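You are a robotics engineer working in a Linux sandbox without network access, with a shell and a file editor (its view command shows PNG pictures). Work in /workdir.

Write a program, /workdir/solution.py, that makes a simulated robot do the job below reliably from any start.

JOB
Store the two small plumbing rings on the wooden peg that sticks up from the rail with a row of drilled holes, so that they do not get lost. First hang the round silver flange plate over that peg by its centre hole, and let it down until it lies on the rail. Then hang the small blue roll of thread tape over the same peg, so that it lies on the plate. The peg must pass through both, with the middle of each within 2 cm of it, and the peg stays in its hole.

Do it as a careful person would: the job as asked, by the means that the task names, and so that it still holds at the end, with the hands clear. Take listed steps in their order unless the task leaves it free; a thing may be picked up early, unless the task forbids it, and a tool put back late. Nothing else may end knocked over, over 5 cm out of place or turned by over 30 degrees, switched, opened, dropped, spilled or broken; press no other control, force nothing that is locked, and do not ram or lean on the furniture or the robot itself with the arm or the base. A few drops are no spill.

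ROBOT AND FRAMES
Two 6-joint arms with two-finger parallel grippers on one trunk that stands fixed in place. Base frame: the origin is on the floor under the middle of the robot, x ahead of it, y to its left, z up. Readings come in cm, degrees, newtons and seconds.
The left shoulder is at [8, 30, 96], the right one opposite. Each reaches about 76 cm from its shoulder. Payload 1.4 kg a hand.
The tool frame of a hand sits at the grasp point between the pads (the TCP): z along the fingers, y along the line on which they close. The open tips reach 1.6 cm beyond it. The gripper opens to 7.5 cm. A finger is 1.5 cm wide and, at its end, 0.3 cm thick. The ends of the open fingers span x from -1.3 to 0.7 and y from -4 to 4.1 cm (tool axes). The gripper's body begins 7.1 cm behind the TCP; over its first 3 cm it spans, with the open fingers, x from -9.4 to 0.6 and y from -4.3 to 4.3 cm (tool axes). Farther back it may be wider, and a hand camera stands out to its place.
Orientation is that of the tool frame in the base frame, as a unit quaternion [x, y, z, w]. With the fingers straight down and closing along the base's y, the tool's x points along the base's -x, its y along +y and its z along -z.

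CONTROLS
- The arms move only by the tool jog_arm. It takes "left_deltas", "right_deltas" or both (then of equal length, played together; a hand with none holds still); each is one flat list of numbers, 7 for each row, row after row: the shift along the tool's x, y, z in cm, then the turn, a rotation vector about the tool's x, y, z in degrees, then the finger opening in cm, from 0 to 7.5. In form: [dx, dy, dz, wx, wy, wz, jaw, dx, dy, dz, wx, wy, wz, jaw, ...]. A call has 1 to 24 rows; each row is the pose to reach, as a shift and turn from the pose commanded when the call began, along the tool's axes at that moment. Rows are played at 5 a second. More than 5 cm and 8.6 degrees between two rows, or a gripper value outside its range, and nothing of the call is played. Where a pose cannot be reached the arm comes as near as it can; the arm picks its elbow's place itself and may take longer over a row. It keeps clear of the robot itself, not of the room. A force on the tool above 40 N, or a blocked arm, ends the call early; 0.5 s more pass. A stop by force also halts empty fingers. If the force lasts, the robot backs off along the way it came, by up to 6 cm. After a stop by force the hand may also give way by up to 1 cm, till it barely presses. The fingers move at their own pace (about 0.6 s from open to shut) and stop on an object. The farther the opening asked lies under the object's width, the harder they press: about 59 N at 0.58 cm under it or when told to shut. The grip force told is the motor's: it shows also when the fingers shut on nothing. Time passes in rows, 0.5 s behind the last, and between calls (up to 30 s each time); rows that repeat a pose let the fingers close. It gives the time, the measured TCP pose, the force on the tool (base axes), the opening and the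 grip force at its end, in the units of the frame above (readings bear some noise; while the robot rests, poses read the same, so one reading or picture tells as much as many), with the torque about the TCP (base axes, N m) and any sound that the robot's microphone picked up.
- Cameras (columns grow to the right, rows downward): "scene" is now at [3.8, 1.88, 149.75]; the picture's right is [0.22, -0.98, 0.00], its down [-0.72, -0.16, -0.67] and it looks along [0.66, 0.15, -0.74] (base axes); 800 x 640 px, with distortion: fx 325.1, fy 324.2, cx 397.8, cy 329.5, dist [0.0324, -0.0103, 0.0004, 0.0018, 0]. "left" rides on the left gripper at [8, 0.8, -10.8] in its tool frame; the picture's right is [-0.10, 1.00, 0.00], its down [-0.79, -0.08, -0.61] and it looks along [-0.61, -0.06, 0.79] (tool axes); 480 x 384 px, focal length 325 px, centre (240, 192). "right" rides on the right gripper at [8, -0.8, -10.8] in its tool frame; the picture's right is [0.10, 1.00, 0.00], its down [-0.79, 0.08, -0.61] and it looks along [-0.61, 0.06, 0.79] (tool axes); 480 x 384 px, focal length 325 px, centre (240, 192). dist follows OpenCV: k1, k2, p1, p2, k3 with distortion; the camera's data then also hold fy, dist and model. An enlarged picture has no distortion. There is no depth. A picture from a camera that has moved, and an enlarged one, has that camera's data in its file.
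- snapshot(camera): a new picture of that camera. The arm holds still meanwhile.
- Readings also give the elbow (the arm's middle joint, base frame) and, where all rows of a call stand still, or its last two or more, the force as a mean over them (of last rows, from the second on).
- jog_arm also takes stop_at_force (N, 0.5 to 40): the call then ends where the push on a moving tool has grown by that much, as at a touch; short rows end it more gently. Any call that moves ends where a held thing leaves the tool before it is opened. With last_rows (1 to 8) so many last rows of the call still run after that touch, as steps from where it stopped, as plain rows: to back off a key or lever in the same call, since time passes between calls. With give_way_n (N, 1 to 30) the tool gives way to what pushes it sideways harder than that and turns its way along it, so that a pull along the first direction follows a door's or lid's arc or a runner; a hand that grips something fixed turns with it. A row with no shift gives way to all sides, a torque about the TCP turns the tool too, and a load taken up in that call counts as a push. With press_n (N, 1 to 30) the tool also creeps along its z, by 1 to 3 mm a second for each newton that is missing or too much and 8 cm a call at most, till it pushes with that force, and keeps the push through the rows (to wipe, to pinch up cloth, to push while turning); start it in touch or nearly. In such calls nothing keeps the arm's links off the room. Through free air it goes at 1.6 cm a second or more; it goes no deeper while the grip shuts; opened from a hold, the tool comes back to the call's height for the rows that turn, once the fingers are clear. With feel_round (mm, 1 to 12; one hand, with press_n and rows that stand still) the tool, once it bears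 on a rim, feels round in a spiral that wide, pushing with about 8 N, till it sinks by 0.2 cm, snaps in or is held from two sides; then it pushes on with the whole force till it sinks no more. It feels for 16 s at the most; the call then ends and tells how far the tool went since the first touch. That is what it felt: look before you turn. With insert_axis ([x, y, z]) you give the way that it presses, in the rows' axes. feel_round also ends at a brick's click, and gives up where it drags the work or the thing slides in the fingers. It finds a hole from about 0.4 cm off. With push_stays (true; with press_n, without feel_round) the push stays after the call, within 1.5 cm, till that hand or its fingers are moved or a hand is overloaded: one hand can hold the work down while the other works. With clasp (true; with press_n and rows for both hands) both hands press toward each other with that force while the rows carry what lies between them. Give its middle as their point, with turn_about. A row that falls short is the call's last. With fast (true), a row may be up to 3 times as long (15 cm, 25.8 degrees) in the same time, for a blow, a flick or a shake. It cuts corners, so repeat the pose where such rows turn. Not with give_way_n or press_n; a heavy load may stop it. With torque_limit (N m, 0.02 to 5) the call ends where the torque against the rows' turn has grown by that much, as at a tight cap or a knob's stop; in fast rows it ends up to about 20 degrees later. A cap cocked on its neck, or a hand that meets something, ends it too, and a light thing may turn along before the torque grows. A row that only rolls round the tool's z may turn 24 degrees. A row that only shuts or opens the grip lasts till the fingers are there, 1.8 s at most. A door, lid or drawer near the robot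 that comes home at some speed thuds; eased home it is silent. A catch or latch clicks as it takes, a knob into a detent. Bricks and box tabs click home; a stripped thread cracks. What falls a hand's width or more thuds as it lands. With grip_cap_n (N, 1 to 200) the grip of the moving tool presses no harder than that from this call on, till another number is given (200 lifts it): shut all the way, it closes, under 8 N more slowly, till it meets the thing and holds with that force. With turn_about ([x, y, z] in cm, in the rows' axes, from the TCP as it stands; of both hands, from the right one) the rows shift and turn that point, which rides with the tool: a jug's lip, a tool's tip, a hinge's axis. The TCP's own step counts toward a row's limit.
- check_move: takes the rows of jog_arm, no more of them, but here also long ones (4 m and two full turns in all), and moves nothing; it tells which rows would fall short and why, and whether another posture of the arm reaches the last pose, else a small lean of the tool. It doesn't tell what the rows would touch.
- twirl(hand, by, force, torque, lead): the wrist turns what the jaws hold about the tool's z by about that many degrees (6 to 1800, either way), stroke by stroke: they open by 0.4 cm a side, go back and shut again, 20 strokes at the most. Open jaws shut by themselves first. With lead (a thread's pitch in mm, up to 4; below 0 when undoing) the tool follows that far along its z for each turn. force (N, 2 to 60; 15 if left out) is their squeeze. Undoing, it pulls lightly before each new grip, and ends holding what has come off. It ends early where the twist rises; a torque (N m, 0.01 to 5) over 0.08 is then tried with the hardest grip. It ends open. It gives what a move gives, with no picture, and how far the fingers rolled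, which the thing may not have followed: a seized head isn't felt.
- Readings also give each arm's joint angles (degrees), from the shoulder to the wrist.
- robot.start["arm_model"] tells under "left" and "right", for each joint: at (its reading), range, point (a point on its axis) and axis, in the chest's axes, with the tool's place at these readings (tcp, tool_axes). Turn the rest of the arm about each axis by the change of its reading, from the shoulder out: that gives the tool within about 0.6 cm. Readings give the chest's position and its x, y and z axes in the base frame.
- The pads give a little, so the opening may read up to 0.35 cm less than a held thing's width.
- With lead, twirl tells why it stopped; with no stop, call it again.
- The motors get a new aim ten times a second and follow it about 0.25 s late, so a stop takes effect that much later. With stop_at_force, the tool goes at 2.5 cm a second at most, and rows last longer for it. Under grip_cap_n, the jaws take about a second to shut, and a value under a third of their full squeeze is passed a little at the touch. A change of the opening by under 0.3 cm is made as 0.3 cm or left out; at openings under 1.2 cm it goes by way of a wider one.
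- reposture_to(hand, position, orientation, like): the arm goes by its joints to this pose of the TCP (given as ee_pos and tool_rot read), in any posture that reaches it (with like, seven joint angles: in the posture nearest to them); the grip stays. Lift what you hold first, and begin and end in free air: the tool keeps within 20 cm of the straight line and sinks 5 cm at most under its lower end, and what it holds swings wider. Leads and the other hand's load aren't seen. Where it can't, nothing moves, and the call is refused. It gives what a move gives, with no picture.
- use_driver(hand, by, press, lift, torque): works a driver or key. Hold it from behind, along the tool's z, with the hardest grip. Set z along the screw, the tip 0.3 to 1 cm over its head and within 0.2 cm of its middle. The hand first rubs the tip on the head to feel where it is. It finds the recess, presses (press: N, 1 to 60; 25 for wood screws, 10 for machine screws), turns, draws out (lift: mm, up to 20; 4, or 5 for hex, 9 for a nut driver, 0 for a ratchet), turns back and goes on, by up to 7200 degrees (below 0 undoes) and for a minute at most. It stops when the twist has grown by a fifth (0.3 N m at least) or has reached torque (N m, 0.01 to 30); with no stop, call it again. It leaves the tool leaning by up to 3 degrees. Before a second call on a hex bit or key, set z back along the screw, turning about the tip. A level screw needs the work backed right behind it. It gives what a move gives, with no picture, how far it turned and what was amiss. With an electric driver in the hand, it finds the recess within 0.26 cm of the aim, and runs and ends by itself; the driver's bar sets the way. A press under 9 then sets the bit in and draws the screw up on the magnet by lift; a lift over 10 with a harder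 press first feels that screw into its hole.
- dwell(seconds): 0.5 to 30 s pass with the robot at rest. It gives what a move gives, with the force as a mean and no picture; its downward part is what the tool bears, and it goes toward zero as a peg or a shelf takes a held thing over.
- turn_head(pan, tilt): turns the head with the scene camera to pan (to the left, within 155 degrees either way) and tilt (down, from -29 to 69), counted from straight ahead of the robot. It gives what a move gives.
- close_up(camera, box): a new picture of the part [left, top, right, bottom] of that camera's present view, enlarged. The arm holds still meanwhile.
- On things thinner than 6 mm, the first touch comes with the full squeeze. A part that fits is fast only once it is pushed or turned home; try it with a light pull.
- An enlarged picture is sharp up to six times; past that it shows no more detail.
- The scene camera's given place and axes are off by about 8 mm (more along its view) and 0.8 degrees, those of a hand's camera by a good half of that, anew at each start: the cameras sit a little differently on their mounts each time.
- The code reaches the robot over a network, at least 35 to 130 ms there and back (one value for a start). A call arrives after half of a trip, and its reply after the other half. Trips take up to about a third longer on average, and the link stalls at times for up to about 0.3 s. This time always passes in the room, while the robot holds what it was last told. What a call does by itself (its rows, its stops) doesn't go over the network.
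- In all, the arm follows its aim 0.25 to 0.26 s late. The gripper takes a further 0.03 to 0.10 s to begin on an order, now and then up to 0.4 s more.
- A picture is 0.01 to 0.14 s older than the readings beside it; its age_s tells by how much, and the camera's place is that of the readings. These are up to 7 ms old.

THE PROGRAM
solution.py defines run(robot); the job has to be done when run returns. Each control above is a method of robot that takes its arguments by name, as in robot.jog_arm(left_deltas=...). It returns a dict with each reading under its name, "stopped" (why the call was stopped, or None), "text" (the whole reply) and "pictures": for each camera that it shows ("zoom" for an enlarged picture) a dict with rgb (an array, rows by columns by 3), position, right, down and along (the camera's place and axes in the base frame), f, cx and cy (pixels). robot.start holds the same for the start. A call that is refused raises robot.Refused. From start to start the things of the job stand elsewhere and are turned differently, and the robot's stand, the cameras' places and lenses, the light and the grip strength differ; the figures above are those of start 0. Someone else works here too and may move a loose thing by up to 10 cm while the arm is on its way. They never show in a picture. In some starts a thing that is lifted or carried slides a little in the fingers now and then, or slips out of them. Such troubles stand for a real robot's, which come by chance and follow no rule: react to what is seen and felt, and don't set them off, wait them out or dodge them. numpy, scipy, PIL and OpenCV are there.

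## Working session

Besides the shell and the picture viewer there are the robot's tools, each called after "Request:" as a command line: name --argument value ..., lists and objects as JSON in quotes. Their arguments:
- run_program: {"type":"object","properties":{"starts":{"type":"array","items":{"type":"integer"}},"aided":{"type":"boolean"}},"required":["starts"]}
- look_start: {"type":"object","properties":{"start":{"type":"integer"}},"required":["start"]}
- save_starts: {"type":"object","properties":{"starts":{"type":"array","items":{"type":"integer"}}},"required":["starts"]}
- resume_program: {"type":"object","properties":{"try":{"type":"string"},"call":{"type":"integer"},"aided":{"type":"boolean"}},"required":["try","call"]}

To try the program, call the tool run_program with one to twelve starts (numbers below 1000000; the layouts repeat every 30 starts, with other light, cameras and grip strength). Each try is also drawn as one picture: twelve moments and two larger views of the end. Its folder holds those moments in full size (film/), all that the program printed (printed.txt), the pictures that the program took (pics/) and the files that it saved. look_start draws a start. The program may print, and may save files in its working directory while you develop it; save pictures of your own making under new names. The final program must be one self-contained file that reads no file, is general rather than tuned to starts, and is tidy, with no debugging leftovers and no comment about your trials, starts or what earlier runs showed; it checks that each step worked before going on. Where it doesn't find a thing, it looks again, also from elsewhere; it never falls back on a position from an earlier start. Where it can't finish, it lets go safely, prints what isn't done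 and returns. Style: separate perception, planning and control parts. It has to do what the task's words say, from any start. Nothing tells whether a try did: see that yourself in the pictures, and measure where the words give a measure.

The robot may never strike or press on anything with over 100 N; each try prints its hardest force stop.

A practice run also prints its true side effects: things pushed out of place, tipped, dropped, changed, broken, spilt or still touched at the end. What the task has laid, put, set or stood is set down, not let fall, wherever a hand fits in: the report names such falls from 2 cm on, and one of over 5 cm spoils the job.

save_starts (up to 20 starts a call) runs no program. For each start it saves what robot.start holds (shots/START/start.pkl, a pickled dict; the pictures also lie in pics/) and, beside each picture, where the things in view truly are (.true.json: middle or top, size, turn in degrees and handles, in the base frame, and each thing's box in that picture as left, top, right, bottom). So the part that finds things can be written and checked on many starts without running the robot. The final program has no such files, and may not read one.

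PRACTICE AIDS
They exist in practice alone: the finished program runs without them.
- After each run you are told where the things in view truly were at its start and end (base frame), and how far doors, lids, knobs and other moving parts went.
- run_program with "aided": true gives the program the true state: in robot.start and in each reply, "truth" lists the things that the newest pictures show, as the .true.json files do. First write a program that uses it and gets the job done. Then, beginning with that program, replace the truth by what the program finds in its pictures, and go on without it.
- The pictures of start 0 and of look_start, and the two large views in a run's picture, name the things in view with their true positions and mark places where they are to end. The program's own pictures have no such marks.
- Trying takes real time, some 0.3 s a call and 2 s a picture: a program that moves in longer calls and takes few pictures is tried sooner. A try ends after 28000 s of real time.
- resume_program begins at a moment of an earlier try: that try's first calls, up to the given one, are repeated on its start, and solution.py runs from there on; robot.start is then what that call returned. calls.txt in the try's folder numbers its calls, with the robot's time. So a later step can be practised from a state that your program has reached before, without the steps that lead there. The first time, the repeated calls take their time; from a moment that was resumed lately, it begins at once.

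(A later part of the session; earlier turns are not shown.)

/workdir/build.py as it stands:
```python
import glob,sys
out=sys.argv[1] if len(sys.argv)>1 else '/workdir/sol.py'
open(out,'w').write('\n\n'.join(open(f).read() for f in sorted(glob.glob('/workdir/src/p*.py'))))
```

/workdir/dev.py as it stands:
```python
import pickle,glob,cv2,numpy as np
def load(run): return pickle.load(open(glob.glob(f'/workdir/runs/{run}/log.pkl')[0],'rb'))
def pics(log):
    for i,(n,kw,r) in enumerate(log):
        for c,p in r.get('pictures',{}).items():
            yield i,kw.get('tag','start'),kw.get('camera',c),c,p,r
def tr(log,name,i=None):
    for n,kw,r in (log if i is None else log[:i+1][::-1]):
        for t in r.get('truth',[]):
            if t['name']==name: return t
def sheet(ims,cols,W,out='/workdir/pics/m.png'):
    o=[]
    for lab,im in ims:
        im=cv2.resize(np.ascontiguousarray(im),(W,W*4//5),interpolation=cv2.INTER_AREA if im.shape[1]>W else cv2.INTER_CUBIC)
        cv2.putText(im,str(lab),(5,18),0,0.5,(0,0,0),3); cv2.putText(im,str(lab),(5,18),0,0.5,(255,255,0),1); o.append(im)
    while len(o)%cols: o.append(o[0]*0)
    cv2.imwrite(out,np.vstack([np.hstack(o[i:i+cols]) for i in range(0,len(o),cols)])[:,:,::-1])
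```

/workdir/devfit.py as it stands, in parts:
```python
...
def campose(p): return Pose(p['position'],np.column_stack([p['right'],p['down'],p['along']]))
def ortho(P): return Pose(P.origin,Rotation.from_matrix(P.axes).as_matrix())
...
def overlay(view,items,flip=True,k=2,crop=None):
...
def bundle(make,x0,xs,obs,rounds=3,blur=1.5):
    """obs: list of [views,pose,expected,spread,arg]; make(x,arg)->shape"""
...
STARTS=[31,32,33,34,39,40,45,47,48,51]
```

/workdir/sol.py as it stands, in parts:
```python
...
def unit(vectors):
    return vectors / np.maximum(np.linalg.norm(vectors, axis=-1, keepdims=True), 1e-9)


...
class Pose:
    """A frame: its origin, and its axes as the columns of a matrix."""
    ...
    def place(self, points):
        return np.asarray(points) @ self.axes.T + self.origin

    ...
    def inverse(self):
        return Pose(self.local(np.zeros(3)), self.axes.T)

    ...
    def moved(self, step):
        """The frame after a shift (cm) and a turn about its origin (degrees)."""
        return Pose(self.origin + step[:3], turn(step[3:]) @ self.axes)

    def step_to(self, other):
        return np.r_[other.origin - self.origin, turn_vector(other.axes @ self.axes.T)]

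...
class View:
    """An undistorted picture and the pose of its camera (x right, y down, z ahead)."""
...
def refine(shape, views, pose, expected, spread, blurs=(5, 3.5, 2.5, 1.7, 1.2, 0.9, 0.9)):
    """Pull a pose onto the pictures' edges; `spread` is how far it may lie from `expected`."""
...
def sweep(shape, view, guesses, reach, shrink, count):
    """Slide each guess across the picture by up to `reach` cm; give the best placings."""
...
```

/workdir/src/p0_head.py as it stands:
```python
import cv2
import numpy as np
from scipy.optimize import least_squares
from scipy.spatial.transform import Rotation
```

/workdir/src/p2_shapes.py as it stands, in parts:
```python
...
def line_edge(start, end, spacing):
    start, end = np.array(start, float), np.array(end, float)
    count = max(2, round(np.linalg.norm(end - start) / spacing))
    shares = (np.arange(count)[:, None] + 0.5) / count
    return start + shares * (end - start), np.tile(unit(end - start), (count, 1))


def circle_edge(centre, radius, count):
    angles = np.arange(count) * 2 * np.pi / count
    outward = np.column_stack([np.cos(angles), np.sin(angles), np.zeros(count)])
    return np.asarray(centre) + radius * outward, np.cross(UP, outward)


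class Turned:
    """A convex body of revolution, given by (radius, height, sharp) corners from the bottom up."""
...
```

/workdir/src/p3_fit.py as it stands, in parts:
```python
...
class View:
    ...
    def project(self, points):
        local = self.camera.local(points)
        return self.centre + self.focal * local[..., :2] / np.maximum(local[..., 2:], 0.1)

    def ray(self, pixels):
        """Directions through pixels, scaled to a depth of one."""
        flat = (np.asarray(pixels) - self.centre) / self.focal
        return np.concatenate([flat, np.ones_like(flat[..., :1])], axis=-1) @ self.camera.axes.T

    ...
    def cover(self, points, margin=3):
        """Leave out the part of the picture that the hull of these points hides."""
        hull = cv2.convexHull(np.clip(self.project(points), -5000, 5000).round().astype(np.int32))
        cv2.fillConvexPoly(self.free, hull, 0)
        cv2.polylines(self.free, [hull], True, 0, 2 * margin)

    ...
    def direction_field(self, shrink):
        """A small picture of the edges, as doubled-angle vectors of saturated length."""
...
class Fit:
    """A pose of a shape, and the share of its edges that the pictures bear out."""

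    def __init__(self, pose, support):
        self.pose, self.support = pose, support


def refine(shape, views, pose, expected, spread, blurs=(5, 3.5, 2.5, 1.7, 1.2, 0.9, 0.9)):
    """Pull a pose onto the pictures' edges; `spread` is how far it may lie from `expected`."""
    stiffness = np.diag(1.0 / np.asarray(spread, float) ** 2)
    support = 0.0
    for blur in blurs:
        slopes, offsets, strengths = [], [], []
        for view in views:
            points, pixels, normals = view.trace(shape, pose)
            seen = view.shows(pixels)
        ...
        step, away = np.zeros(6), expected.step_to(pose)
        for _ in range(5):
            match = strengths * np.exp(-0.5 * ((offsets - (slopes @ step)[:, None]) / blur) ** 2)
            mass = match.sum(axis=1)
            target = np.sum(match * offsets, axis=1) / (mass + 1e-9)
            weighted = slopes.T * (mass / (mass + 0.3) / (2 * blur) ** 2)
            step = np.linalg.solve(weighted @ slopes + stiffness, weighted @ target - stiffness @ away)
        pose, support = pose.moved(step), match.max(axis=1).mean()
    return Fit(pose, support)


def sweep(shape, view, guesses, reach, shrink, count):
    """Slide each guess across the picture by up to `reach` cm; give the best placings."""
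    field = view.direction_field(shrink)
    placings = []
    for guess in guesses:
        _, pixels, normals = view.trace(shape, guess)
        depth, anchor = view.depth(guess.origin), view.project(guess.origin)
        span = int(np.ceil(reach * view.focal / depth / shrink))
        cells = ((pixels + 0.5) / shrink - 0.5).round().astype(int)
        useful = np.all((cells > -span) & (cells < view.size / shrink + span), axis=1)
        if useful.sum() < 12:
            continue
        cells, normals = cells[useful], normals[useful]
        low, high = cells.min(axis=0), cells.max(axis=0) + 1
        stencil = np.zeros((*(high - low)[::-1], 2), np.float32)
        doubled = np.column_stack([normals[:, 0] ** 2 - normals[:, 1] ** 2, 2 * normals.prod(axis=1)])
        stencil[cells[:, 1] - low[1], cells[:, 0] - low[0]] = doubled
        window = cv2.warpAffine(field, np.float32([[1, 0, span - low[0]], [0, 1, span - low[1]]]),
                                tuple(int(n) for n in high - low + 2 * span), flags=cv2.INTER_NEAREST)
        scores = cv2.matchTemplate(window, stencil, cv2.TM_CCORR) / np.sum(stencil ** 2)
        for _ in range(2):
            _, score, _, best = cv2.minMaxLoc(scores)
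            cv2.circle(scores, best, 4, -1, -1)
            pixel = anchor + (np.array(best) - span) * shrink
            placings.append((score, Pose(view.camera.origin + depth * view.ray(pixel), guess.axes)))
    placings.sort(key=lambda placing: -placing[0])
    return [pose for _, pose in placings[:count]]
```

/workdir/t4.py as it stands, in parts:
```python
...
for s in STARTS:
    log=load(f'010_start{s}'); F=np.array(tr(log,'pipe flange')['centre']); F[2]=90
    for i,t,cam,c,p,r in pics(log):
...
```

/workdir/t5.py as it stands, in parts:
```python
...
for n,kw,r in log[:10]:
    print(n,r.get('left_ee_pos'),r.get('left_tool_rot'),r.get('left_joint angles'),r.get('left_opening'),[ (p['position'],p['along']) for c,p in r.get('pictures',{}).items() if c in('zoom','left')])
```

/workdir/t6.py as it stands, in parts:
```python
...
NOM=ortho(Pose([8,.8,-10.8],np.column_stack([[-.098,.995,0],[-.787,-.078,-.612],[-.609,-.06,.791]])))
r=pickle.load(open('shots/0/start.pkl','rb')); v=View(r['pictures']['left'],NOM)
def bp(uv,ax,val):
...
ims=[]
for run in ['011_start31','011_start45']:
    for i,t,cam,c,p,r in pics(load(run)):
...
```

View /workdir/pics/m.png

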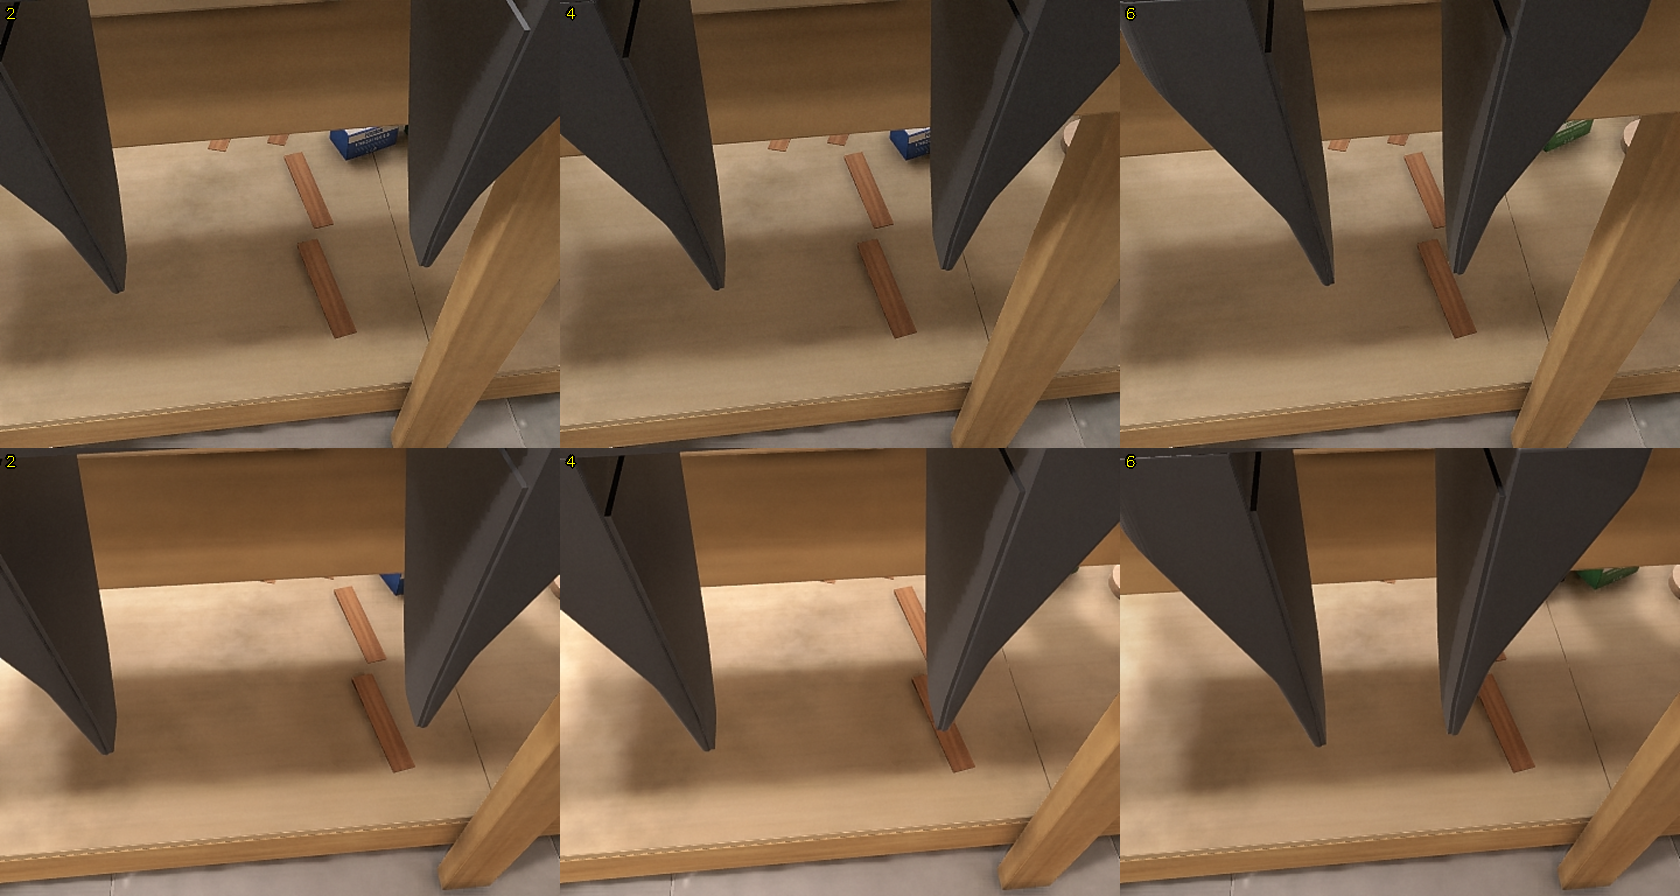

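```bash
cd /workdir; cat > t7.py <<'E'
from devfit import *
import pickle
np.set_printoptions(linewidth=200,suppress=True)
NOM=ortho(Pose([8,.8,-10.8],np.column_stack([[-.098,.995,0],[-.787,-.078,-.612],[-.609,-.06,.791]])))
CUR=[7.5]
class Fingers:
    def __init__(s,x): s.o=np.array(x).reshape(-1,3)
    def edges(s,eye):
        out=[]
        for side in(-1,1):
            o=(s.o+[0,CUR[0]/2,0])*[1,side,1]
            for a,b,n in zip(o,o[1:],[18,16,3,8,10,18]):
                sh=(np.arange(n)[:,None]+.5)/n
                out.append((a+sh*(b-a),np.tile(unit(b-a),(n,1)),np.ones(n,bool)))
        return out
class V(View):
    def trace(s,shape,pose): CUR[0]=s.op; return View.trace(s,shape,pose)
x0=np.array([[.5,2.1,-4.3],[.5,.75,-1.3],[.5,.33,1.6],[.5,.1,1.6],[-.65,.1,1.65],[-1.8,.1,.4],[-4,.1,-3.3]]).ravel()
xs=np.full((7,3),.4); xs[:,0]=.4; xs[3,0]=xs[3,2]=.001
obs=[]
for run in ['011_start31','011_start45']+[f'010_start{s}' for s in STARTS if s not in(31,45)]:
    log=load(run); vs=[]; op=7.49
    for n,kw,r in log[:8]:
        op=r.get('left_opening',op)
        for c,p in r.get('pictures',{}).items():
            if c=='left' or (c=='zoom' and kw['camera']=='left'):
                v=V(p,NOM); v.op=op; vs.append(v)
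    sh=Fingers(x0); E=Pose([0,0,0]); spread=[.6,.6,.8,.6,.6,.6]
    G=[Pose(-NOM.origin*k) for k in np.arange(-.16,.161,.02)]
    f=max([refine(sh,vs[:1],g,E,spread) for g in sweep(sh,vs[0],G,2,3,6)],key=lambda f:f.support)
    print(run,round(f.support,2),E.step_to(f.pose).round(2))
    obs.append([vs,f.pose,E,spread,None])
x=bundle(lambda x,a:Fingers(x),x0,xs.ravel(),obs,12)
print(x.reshape(-1,3).round(3).tolist())
S=np.array([o[2].step_to(o[1]) for o in obs]); print(S.round(2),S.mean(0).round(2),S.std(0).round(2))
sheet([(k,overlay(v,[(Fingers(x),o[1])])) for k,o in enumerate(obs[:4]) for v in o[0][:4:1]][:12],3,560)
E
python t7.py | grep -v "^[0-9] support"
```

```text
011_start31 0.79 [-0.23  0.18  0.19  0.03  0.13 -0.14]
011_start45 0.78 [ 0.16  0.39  0.11 -0.09  0.32 -0.11]
010_start32 0.8 [-0.04  0.23  1.05  0.06  0.37 -0.14]
010_start33 0.75 [ 0.21 -0.49 -0.43 -0.37  0.11 -0.01]
010_start34 0.79 [-0.11 -0.01  0.07 -0.    0.16 -0.13]
010_start39 0.81 [-1.    0.15  0.93 -0.07  0.36 -0.36]
010_start40 0.78 [ 0.67  0.25 -0.03 -0.03  0.06 -0.08]
010_start47 0.76 [ 0.41  0.39 -0.52 -0.02  0.2  -0.12]
010_start48 0.77 [ 0.6  -0.75  0.74  0.21  0.39 -0.25]
010_start51 0.8 [-0.69 -0.22  1.11 -0.06  0.32 -0.26]
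10 support 0.969 0.954 [ 0.589  2.064 -4.315  0.602  0.732 -1.167  0.649  0.218  1.477  0.5    0.013  1.6   -0.51  -0.001  1.577 -1.784  0.005  0.188 -4.481  0.171 -2.872]
11 support 0.969 0.954 [ 0.588  2.065 -4.315  0.602  0.732 -1.167  0.649  0.218  1.477  0.5    0.013  1.6   -0.51  -0.001  1.577 -1.784  0.005  0.188 -4.481  0.171 -2.872]
sd [0.074 0.166 0.369 0.056 0.022 0.09  0.055 0.02  0.091 0.001 0.021 0.001 0.068 0.018 0.095 0.125 0.015 0.146 0.278 0.025 0.309]
[[0.588, 2.065, -4.315], [0.602, 0.732, -1.167], [0.649, 0.218, 1.477], [0.5, 0.013, 1.6], [-0.51, -0.001, 1.577], [-1.784, 0.005, 0.188], [-4.481, 0.171, -2.872]]
[[-0.21  0.2  -0.15  0.05 -0.27 -0.02]
 [ 0.18  0.4  -0.23 -0.15  0.03 -0.15]
 [-0.01  0.24  0.72 -0.01  0.34 -0.13]
 [ 0.22 -0.45 -0.74 -0.36 -0.2   0.27]
 [-0.08  0.02 -0.26  0.04 -0.06  0.09]
 [-0.96  0.17  0.57 -0.06  0.06 -0.22]
 [ 0.68  0.26 -0.36  0.01 -0.23  0.06]
 [ 0.43  0.4  -0.86 -0.04 -0.13 -0.1 ]
 [ 0.61 -0.72  0.45  0.17  0.44 -0.1 ]
 [-0.66 -0.19  0.77 -0.05  0.18 -0.08]] [ 0.02  0.03 -0.01 -0.04  0.02 -0.04] [0.5  0.36 0.57 0.13 0.23 0.14]
```

View /workdir/pics/m.png

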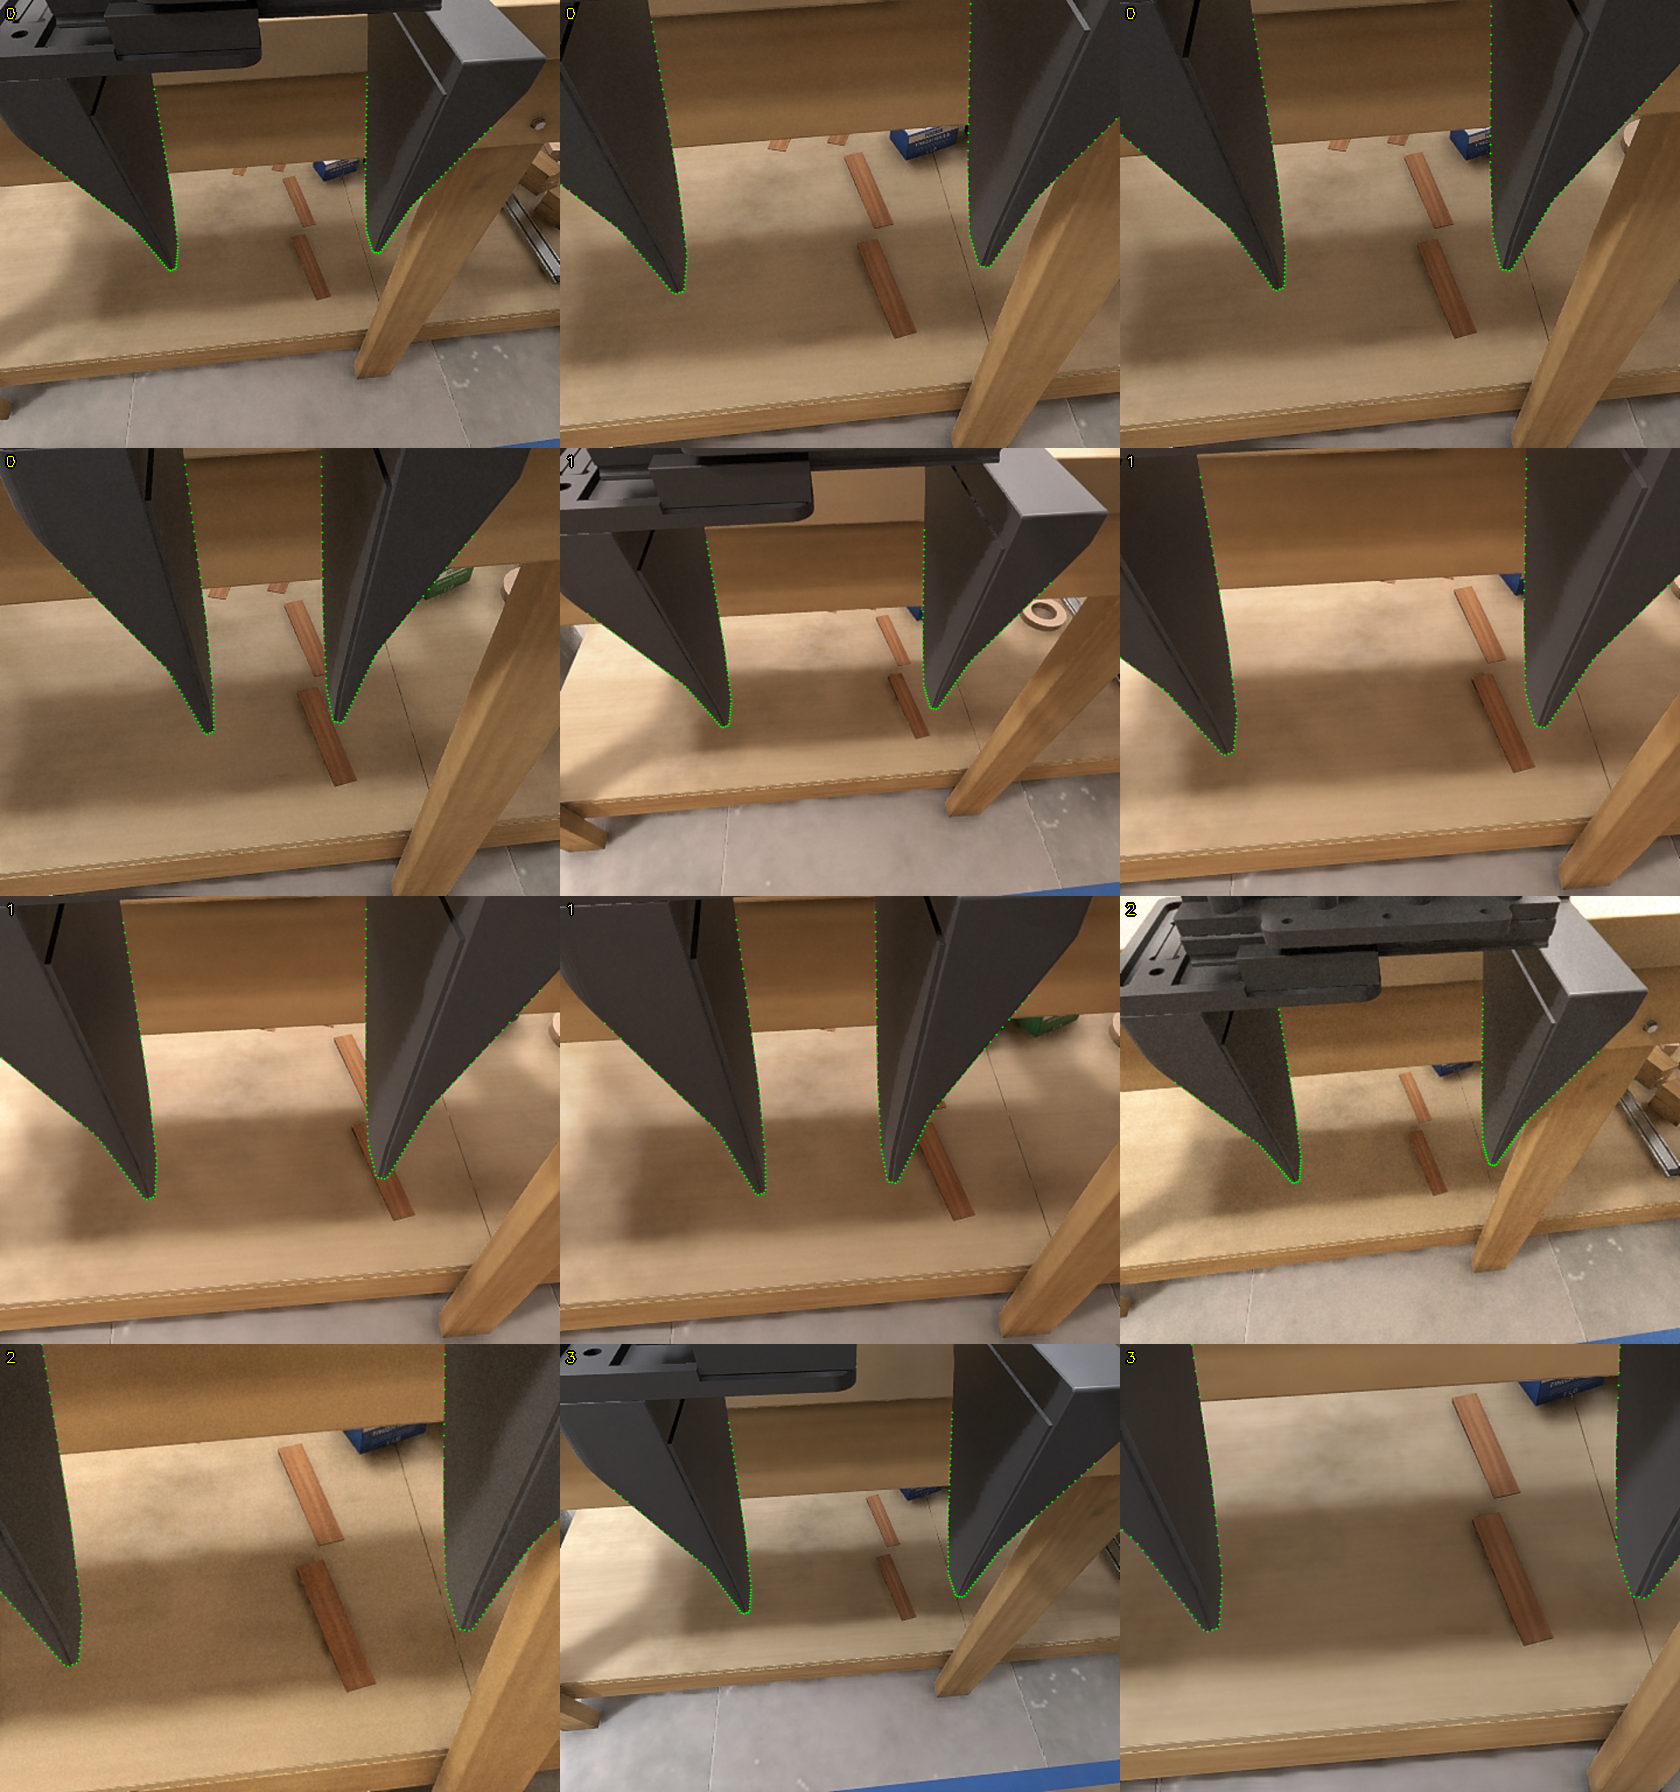

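```bash
cd /workdir; cat > t3.py <<'E'
from dev import *
ims=[]
for s,i in [(31,23),(48,23),(31,30),(48,33),(32,33),(33,6)]:
    log=load(f'010_start{s}')
    p=list(log[i][2]['pictures'].values())[0]
    ims.append((f'{s}:{i}',p['rgb'][::-1,::-1] if i!=6 else p['rgb']))
sheet(ims,2,800)
E
python t3.py
```

```text
(no output)
```

View /workdir/pics/m.png

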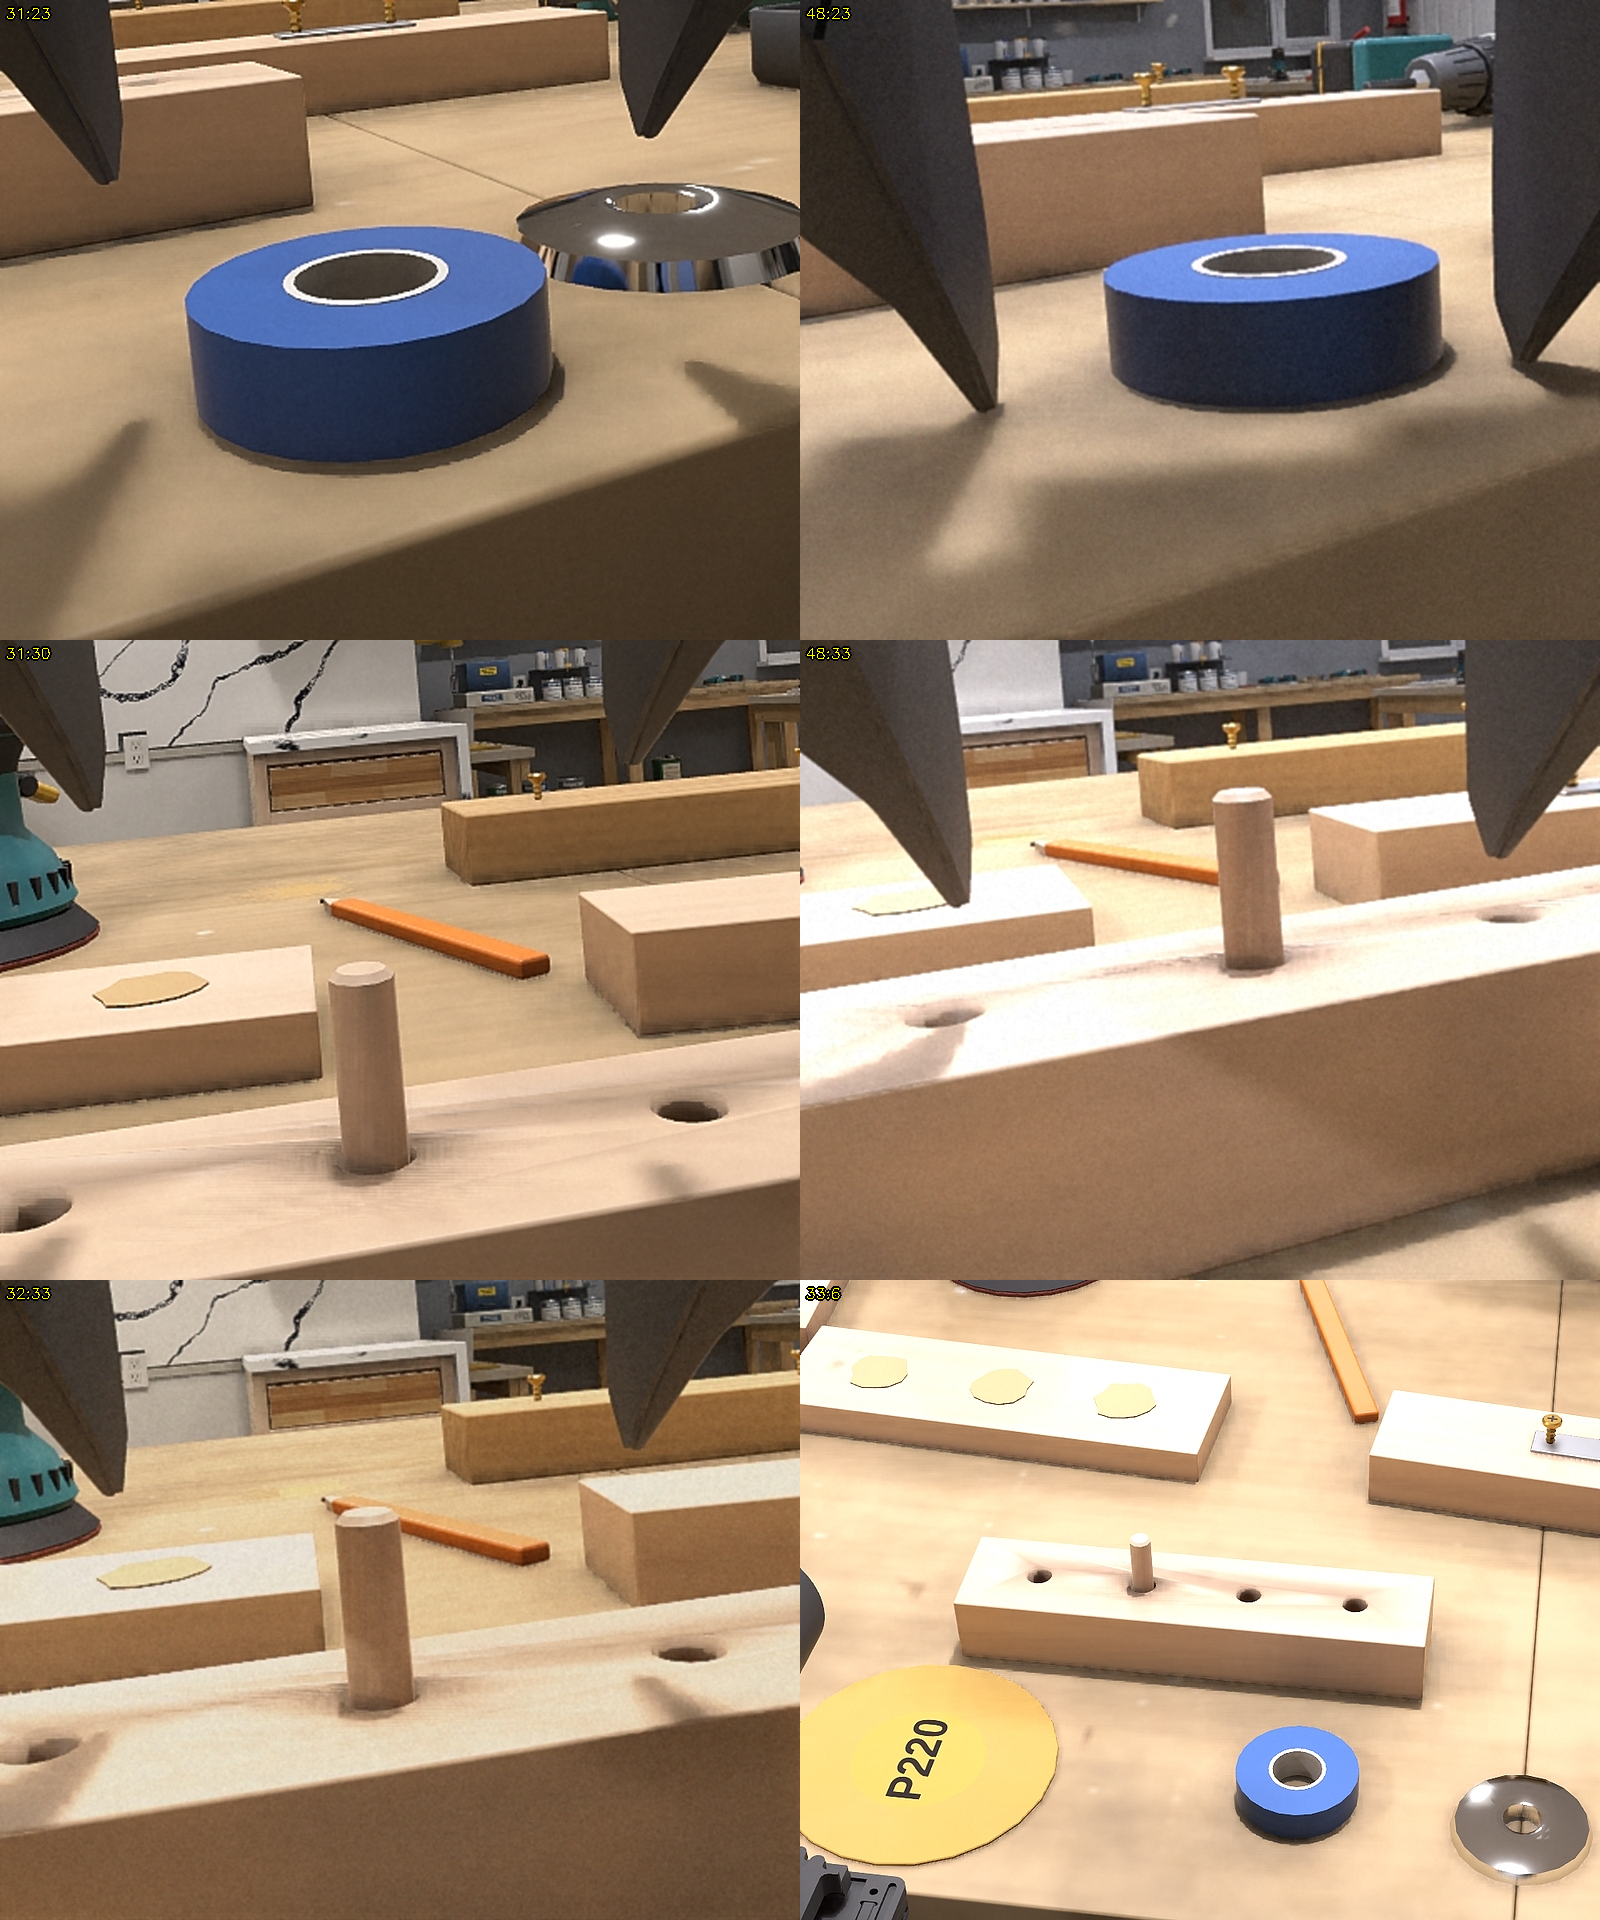

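```bash
cd /workdir; cat >> src/p2_shapes.py <<'E'


class Rail:
    """The drilled rail, about the middle of its top, with its length along y."""

    HALF_WIDTH, HALF_LENGTH, HEIGHT = 2.5, 11.0, 3.4
    HOLES, HOLE_RADIUS = (-7.5, -2.5, 2.5, 7.5), 0.65

    def __init__(self, peg_hole=None):
        self.peg_hole = peg_hole
        self.low = np.array([-self.HALF_WIDTH, -self.HALF_LENGTH, -self.HEIGHT])
        self.high = np.array([self.HALF_WIDTH, self.HALF_LENGTH, 0.0])

    @property
    def peg_foot(self):
        return np.array([0.0, self.peg_hole, 0.0])

    def edges(self, eye):
        found = []
        for axis in range(3):
            others = [k for k in range(3) if k != axis]
            for sides in ((0, 0), (0, 1), (1, 0), (1, 1)):
                start, end, shown = self.low.copy(), self.high.copy(), False
                for k, side in zip(others, sides):
                    start[k] = end[k] = (self.low, self.high)[side][k]
                    shown |= eye[k] > self.high[k] if side else eye[k] < self.low[k]
                points, tangents = line_edge(start, end, 0.4 if axis == 1 else 0.25)
                found.append((points, tangents, np.full(len(points), shown)))
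        for hole in self.HOLES:
            points, tangents = circle_edge([0, hole, 0], self.HOLE_RADIUS, 24)
            found.append((points, tangents, np.full(len(points), hole != self.peg_hole)))
        if self.peg_hole is not None:
            found += [(points + self.peg_foot, *rest) for points, *rest in PEG.edges(eye - self.peg_foot)]
        return found

    def corner_points(self):
        return np.array(np.meshgrid(*zip(self.low, self.high))).reshape(3, -1).T


class Fingers:
    """The outline that the two fingers show to the hand's camera, in the tool's frame."""

    OUTLINE = np.array([(0.59, 2.06, -4.32), (0.60, 0.73, -1.17), (0.65, 0.22, 1.48), (0.50, 0.01, 1.60),
                        (-0.51, 0.00, 1.58), (-1.78, 0.00, 0.19), (-4.48, 0.17, -2.87)])

    def __init__(self, opening):
        self.outlines = [(self.OUTLINE + [0, opening / 2, 0]) * [1, side, 1] for side in (-1, 1)]

    def edges(self, eye):
        lines = [line_edge(a, b, 0.15) for outline in self.outlines for a, b in zip(outline, outline[1:])]
        return [(points, tangents, np.ones(len(points), bool)) for points, tangents in lines]


FLANGE = Turned([(0.86, 0, True), (3.08, 0, True), (2.90, 0.52, True), (2.07, 0.745, False),
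                 (1.2, 0.86, False), (0.86, 0.845, True)], 0.2)
TAPE = Turned([(1.08, 0, True), (1.22, 0, True), (2.69, 0, True), (2.69, 1.5, True),
               (1.22, 1.5, True), (1.08, 1.5, True)], 0.2)
PEG = Turned([(0.5, 0, True), (0.5, 2.68, True), (0.38, 2.8, True), (0, 2.8, False)], 0.2)
E
python - <<'E'
s=open('/workdir/src/p3_fit.py').read()
i=s.index('def sweep(')
s=s[:i]+'''def sweep(shape, view, guesses, reach, shrink):
    """Slide each guess across the picture by up to `reach` cm; give the placings, best first."""
    field = view.direction_field(shrink)
    placings = []
    for guess in guesses:
        _, pixels, normals = view.trace(shape, guess)
        depth, anchor = view.depth(guess.origin), view.project(guess.origin)
        span = int(np.ceil(reach * view.focal / depth / shrink))
        cells = ((pixels + 0.5) / shrink - 0.5).round().astype(int)
        useful = np.all((cells > -span) & (cells < view.size / shrink + span), axis=1)
        if useful.sum() < 12:
            continue
        cells, normals = cells[useful], normals[useful]
        doubled = np.column_stack([normals[:, 0] ** 2 - normals[:, 1] ** 2, 2 * normals.prod(axis=1)])
        low, high = cells.min(axis=0), cells.max(axis=0) + 1
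        stencil = np.zeros((*(high - low)[::-1], 2), np.float32)
        rarity = 1.3 - doubled @ doubled.mean(axis=0)
        stencil[cells[:, 1] - low[1], cells[:, 0] - low[0]] = doubled * rarity[:, None]
        window = cv2.warpAffine(field, np.float32([[1, 0, span - low[0]], [0, 1, span - low[1]]]),
                                tuple(int(n) for n in high - low + 2 * span), flags=cv2.INTER_NEAREST)
        scores = cv2.matchTemplate(window, stencil, cv2.TM_CCORR) / np.linalg.norm(stencil, axis=2).sum()
        for _ in range(2):
            _, score, _, best = cv2.minMaxLoc(scores)
            cv2.circle(scores, best, 4, -1, -1)
            pixel = anchor + (np.array(best) - span) * shrink
            placings.append((score, Pose(view.camera.origin + depth * view.ray(pixel), guess.axes)))
    return [pose for _, pose in sorted(placings, key=lambda placing: -placing[0])]


def locate(shape, views, expected, spread, grain=0.14, guesses=100, finalists=10):
    """The best fit of a shape within about twice `spread` (3 shifts, 3 turns) of where it is expected."""
    view, spread = views[0], np.asarray(spread, float)
    sight, reach = unit(expected.origin - view.camera.origin), 2.2 * spread[:3].max()
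    depth_spread = np.linalg.norm(sight * spread[:3])
    samples = 4 * qmc.Halton(4, scramble=False).random(guesses + 1)[1:] - 2
    poses = [expected.moved(np.r_[sight * depth_spread * sample[0], sample[1:] * spread[3:]]) for sample in samples]
    shrink = max(1, round(grain * view.focal / view.depth(expected.origin)))
    starts = [expected]
    for pose in sweep(shape, view, poses, reach, shrink):
        pixel = view.project(pose.origin)
        if sum(np.linalg.norm(view.project(start.origin) - pixel) < 3 * shrink for start in starts[1:]) < 3:
            starts.append(pose)
        if len(starts) > finalists:
            break
    blurs = np.geomspace(max(shrink, 2), 1, 7)
    best = max((refine(shape, views, start, expected, spread, blurs) for start in starts), key=Fit.merit)
    again = [refine(shape, views, best.pose, expected, spread, blurs[skip:]) for skip in (0, 3)]
    return max([best] + again, key=Fit.merit)
'''
s=s.replace('''    def __init__(self, pose, support):
        self.pose, self.support = pose, support
''','''    def __init__(self, pose, support, points=0):
        self.pose, self.support, self.points = pose, support, points

    def merit(self):
        return self.support * self.points / (self.points + 40)
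''').replace("    return Fit(pose, support)\n","    return Fit(pose, support, len(slopes))\n")
s=s.replace("blurs=(5, 3.5, 2.5, 1.7, 1.2, 0.9, 0.9)","blurs=(4, 3, 2, 1.5, 1, 1)")
open('/workdir/src/p3_fit.py','w').write(s)
E
sed -i 's/from scipy.optimize import least_squares/from scipy.stats import qmc/' src/p0_head.py
python - <<'E'
s=open('/workdir/src/p0_head.py').read().splitlines()
open('/workdir/src/p0_head.py','w').write("import cv2\nimport numpy as np\nfrom scipy.spatial.transform import Rotation\nfrom scipy.stats import qmc\n")
E
python build.py
cat >> devfit.py <<'E'
np.set_printoptions(linewidth=200,suppress=True)
NOM=ortho(Pose([8,.8,-10.8],np.column_stack([[-.098,.995,0],[-.787,-.078,-.612],[-.609,-.06,.791]])))
def mount_of(r):
    v=View(r['pictures']['left'],NOM)
    f=locate(Fingers(r['left_opening']),[v],Pose([0,0,0]),[.7,.7,.8,.4,.4,.4],.12,40,5)
    return f.pose.inverse()@NOM,f
def handview(p,M,op=7.49):
    tool=ortho(campose(p))@NOM.inverse()
    v=View(p,tool@M)
    for o in Fingers(op).outlines: v.cover(tool.place(o),1)
    return v,tool
E
cat > t8.py <<'E'
from devfit import *
import time,pickle
O={'flange':[],'tape':[],'peg':[]}
for s in STARTS:
    log=load(f'010_start{s}'); M,f=mount_of(log[0][2]); print(s,'mount',round(f.support,2))
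    last=None
    for i,t,cam,c,p,r in pics(log):
        if t not in O: continue
        v,tool=handview(p,M); t0=time.time()
        if t=='peg': X=np.array(tr(log,'dowelled rail')['centre'])+[0,0,1.7]; sh=Rail(2.5); sp=[1.2,1.2,1.2,2.5,2.5,2.5]
        else:
            X=np.array(tr(log,{'flange':'pipe flange','tape':'thread tape'}[t])['centre']); X[2]=90; sh={'flange':FLANGE,'tape':TAPE}[t]; sp=[1.5,1.5,1.5,3,3,.1]
        f=locate(sh,[v],Pose(X),sp)
        O[t].append([[v],f.pose,Pose(X),sp,(s,i,f.support,f.points,time.time()-t0)])
pickle.dump(O,open('/tmp/O.pkl','wb'))
for t in O:
    print(t,np.mean([o[4][4] for o in O[t]]))
    for s in STARTS: print(s,' | '.join(f"{o[4][2]:.2f} "+' '.join(f'{x:.1f}' for x in o[2].step_to(o[1])[:6 if t=='peg' else 5]) for o in O[t] if o[4][0]==s))
E
python t8.py
```

```text
31 mount 0.97
32 mount 0.95
33 mount 0.96
34 mount 0.98
39 mount 0.98
40 mount 0.95
45 mount 0.97
47 mount 0.98
48 mount 0.96
51 mount 0.98
flange 0.49540833473205564
31 0.80 0.3 -0.1 -0.6 0.2 1.2 | 0.74 0.4 -0.1 -0.4 0.3 1.4 | 0.72 0.3 -0.1 -0.4 0.3 1.3 | 0.77 0.4 -0.1 -0.5 0.2 1.2 | 0.77 0.4 -0.1 -0.5 0.3 1.3
32 0.75 0.3 -0.4 0.0 -0.7 0.7 | 0.76 0.4 -0.2 0.1 -0.6 0.7 | 0.67 0.4 -0.3 0.1 -0.6 0.6 | 0.76 0.3 -0.2 0.0 -0.6 0.7 | 0.71 0.4 -0.2 0.1 -0.6 0.6
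33 0.80 0.3 -1.2 1.6 -2.0 -3.2 | 0.78 0.2 -1.1 1.5 -2.0 -3.2 | 0.72 0.2 -1.1 1.5 -2.1 -3.4 | 0.73 0.1 -1.1 1.5 -2.0 -3.3 | 0.69 0.1 -1.1 1.5 -2.0 -3.0
34 0.80 0.4 -0.4 0.4 -0.0 -1.4 | 0.75 0.3 -0.4 0.4 -0.0 -1.2 | 0.67 0.4 -0.4 0.4 0.0 -1.3 | 0.69 0.3 -0.4 0.4 -0.1 -1.4 | 0.73 0.3 -0.4 0.4 0.0 -1.3
39 0.85 0.1 -0.9 0.5 -3.1 0.2 | 0.74 -0.0 -1.0 0.5 -3.2 0.2 | 0.74 -0.1 -0.9 0.5 -3.0 0.4 | 0.69 -0.0 -0.9 0.5 -3.3 0.3 | 0.74 -0.0 -0.8 0.5 -3.2 0.3
40 0.80 0.3 -0.6 0.3 -1.6 0.1 | 0.74 0.3 -0.5 0.3 -1.7 0.1 | 0.72 0.3 -0.5 0.3 -1.7 0.0 | 0.71 0.3 -0.5 0.3 -1.7 0.0 | 0.73 0.2 -0.5 0.3 -1.6 0.1
45 0.78 0.3 -0.7 0.4 -0.5 -0.7 | 0.76 0.3 -0.6 0.5 -0.4 -0.7 | 0.72 0.3 -0.6 0.5 -0.4 -0.8 | 0.65 0.3 -0.6 0.6 -0.5 -0.8 | 0.75 0.2 -0.6 0.6 -0.5 -0.8
47 0.79 -0.1 -1.1 1.3 -3.7 -1.1 | 0.68 -0.1 -1.0 1.2 -3.7 -1.1 | 0.67 -0.2 -0.9 1.2 -3.7 -1.1 | 0.68 -0.1 -0.9 1.2 -3.8 -1.3 | 0.72 -0.2 -0.8 1.2 -3.8 -1.0
48 0.77 0.3 -1.0 0.8 -1.2 -1.8 | 0.69 0.1 -1.0 0.9 -1.1 -1.5 | 0.69 0.1 -1.0 0.8 -1.2 -1.6 | 0.66 0.3 -1.0 0.8 -1.4 -1.7 | 0.75 0.1 -1.0 0.9 -1.3 -1.7
51 0.82 0.0 -0.7 0.3 -3.5 1.1 | 0.79 0.1 -0.6 0.3 -3.5 1.1 | 0.71 0.1 -0.5 0.3 -3.4 1.2 | 0.75 0.1 -0.5 0.3 -3.6 1.0 | 0.45 0.2 1.2 3.9 -0.8 -0.5
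tape 0.44824127356211346
31 0.89 0.3 0.1 -0.6 0.1 1.0 | 0.89 0.4 0.1 -0.5 0.0 1.0 | 0.84 0.3 0.1 -0.5 0.0 1.0
32 0.86 0.3 -0.1 -0.1 -0.5 0.1 | 0.88 0.4 -0.0 -0.0 -0.5 0.2 | 0.82 0.3 -0.0 0.0 -0.5 0.1
33 0.87 0.5 -0.5 1.4 -1.5 -4.0 | 0.86 0.3 -0.4 1.4 -1.5 -4.0 | 0.85 0.3 -0.4 1.4 -1.5 -3.9
34 0.87 0.6 -0.1 0.2 0.2 -1.5 | 0.88 0.4 -0.0 0.3 0.2 -1.5 | 0.82 0.4 -0.0 0.3 0.3 -1.4
39 0.91 0.1 -0.8 0.5 -3.1 -0.3 | 0.87 0.0 -0.7 0.5 -3.2 -0.3 | 0.87 -0.0 -0.7 0.5 -3.2 -0.2
40 0.84 0.4 -0.3 0.2 -1.6 -0.9 | 0.86 0.4 -0.2 0.2 -1.6 -1.0 | 0.82 0.3 -0.2 0.2 -1.6 -0.8
45 0.87 0.4 -0.2 0.4 -0.3 -1.0 | 0.81 0.4 -0.2 0.2 -0.4 -1.2 | 0.83 0.4 -0.2 0.2 -0.4 -1.2
47 0.87 0.3 -0.7 1.2 -3.4 -2.6 | 0.87 0.1 -0.4 1.1 -3.6 -2.4 | 0.82 0.1 -0.4 1.1 -3.6 -2.3
48 0.79 0.3 -0.6 0.7 -0.9 -2.7 | 0.80 0.2 -0.6 0.7 -0.9 -2.6 | 0.78 0.1 -0.6 0.8 -1.0 -2.4
51 0.91 0.3 -0.5 0.2 -3.5 -0.1 | 0.90 0.3 -0.2 0.2 -3.6 -0.1 | 0.84 0.3 -0.2 0.2 -3.7 -0.1
peg 0.7321231842041016
31 0.69 0.3 0.0 -0.4 -0.0 1.1 -0.5 | 0.69 0.3 0.1 -0.4 -0.1 0.8 -0.7 | 0.62 0.2 0.2 -0.3 0.0 1.0 -0.4 | 0.70 0.3 0.1 -0.4 -0.2 0.6 -0.6 | 0.64 0.1 0.2 -0.3 -0.1 0.9 -0.5
32 0.65 0.3 0.0 0.1 -0.5 0.1 0.3 | 0.62 0.3 -0.0 0.2 -0.7 -0.2 -0.1 | 0.58 0.0 0.0 0.3 -0.6 0.2 0.1 | 0.68 0.3 -0.0 0.2 -0.6 -0.6 0.1 | 0.63 0.1 0.0 0.2 -0.4 -0.1 0.7
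33 0.66 0.6 -0.1 1.7 -0.6 -4.1 -1.0 | 0.65 0.6 -0.3 2.0 -0.7 -4.9 -1.1 | 0.57 0.5 -0.1 1.7 0.0 -4.1 0.8 | 0.69 0.5 -0.2 1.8 -0.6 -4.6 -0.8 | 0.58 0.5 -0.2 1.8 -0.5 -4.2 -1.0
34 0.66 0.5 0.3 0.4 0.8 -1.5 -1.9 | 0.67 0.4 0.3 0.4 0.8 -2.0 -1.6 | 0.62 0.2 0.3 0.5 0.8 -1.4 -1.5 | 0.68 0.3 0.3 0.4 0.8 -1.9 -1.8 | 0.62 0.2 0.3 0.5 0.9 -1.4 -1.5
39 0.65 0.4 -0.6 0.8 -3.5 -1.3 2.8 | 0.68 0.3 -0.5 0.7 -3.4 -1.3 2.8 | 0.62 0.0 -0.5 0.8 -3.5 -0.9 2.7 | 0.67 0.2 -0.5 0.8 -3.5 -1.3 2.5 | 0.61 0.0 -0.5 0.8 -3.5 -0.9 2.7
40 0.67 0.3 -0.2 0.4 -1.6 -0.4 0.9 | 0.65 0.3 -0.1 0.4 -1.8 -0.7 0.5 | 0.59 0.1 -0.1 0.5 -1.6 -0.5 0.6 | 0.67 0.3 -0.2 0.5 -1.8 -1.0 0.4 | 0.60 0.1 -0.1 0.5 -1.6 -0.7 0.8
45 0.70 0.4 -0.1 0.5 -0.2 -1.8 0.2 | 0.79 1.4 -0.5 -0.2 -0.3 9.7 0.8 | 0.65 1.4 -0.5 -0.2 -0.4 9.9 -0.0 | 0.74 1.4 -1.5 -0.0 -0.3 6.9 -0.2 | 0.60 0.4 -0.0 0.5 0.3 -2.1 3.0
47 0.64 0.1 -0.3 1.5 -2.7 -2.2 -0.2 | 0.65 0.2 -0.2 1.4 -3.2 -2.8 -1.2 | 0.59 0.1 -0.1 1.4 -3.1 -2.4 -1.0 | 0.65 0.2 -0.2 1.4 -3.1 -3.0 -1.0 | 0.55 0.2 -0.1 1.4 -2.2 -2.7 1.3
48 0.64 0.5 -0.3 0.8 -0.5 -2.9 0.6 | 0.65 0.3 -0.3 0.8 -0.6 -2.8 0.3 | 0.60 0.1 -0.2 0.9 -0.7 -2.3 -0.2 | 0.69 0.3 -0.3 0.9 -0.5 -2.9 0.9 | 0.62 0.1 -0.2 0.9 -0.7 -2.6 -0.4
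51 0.68 0.4 -0.2 0.5 -3.5 -0.7 -0.6 | 0.70 0.3 -0.0 0.5 -3.6 -0.8 -0.8 | 0.61 0.1 0.0 0.6 -3.5 -0.4 -0.7 | 0.70 0.3 -0.0 0.6 -3.6 -0.9 -0.8 | 0.63 0.1 0.0 0.6 -3.5 -0.5 -0.8
```

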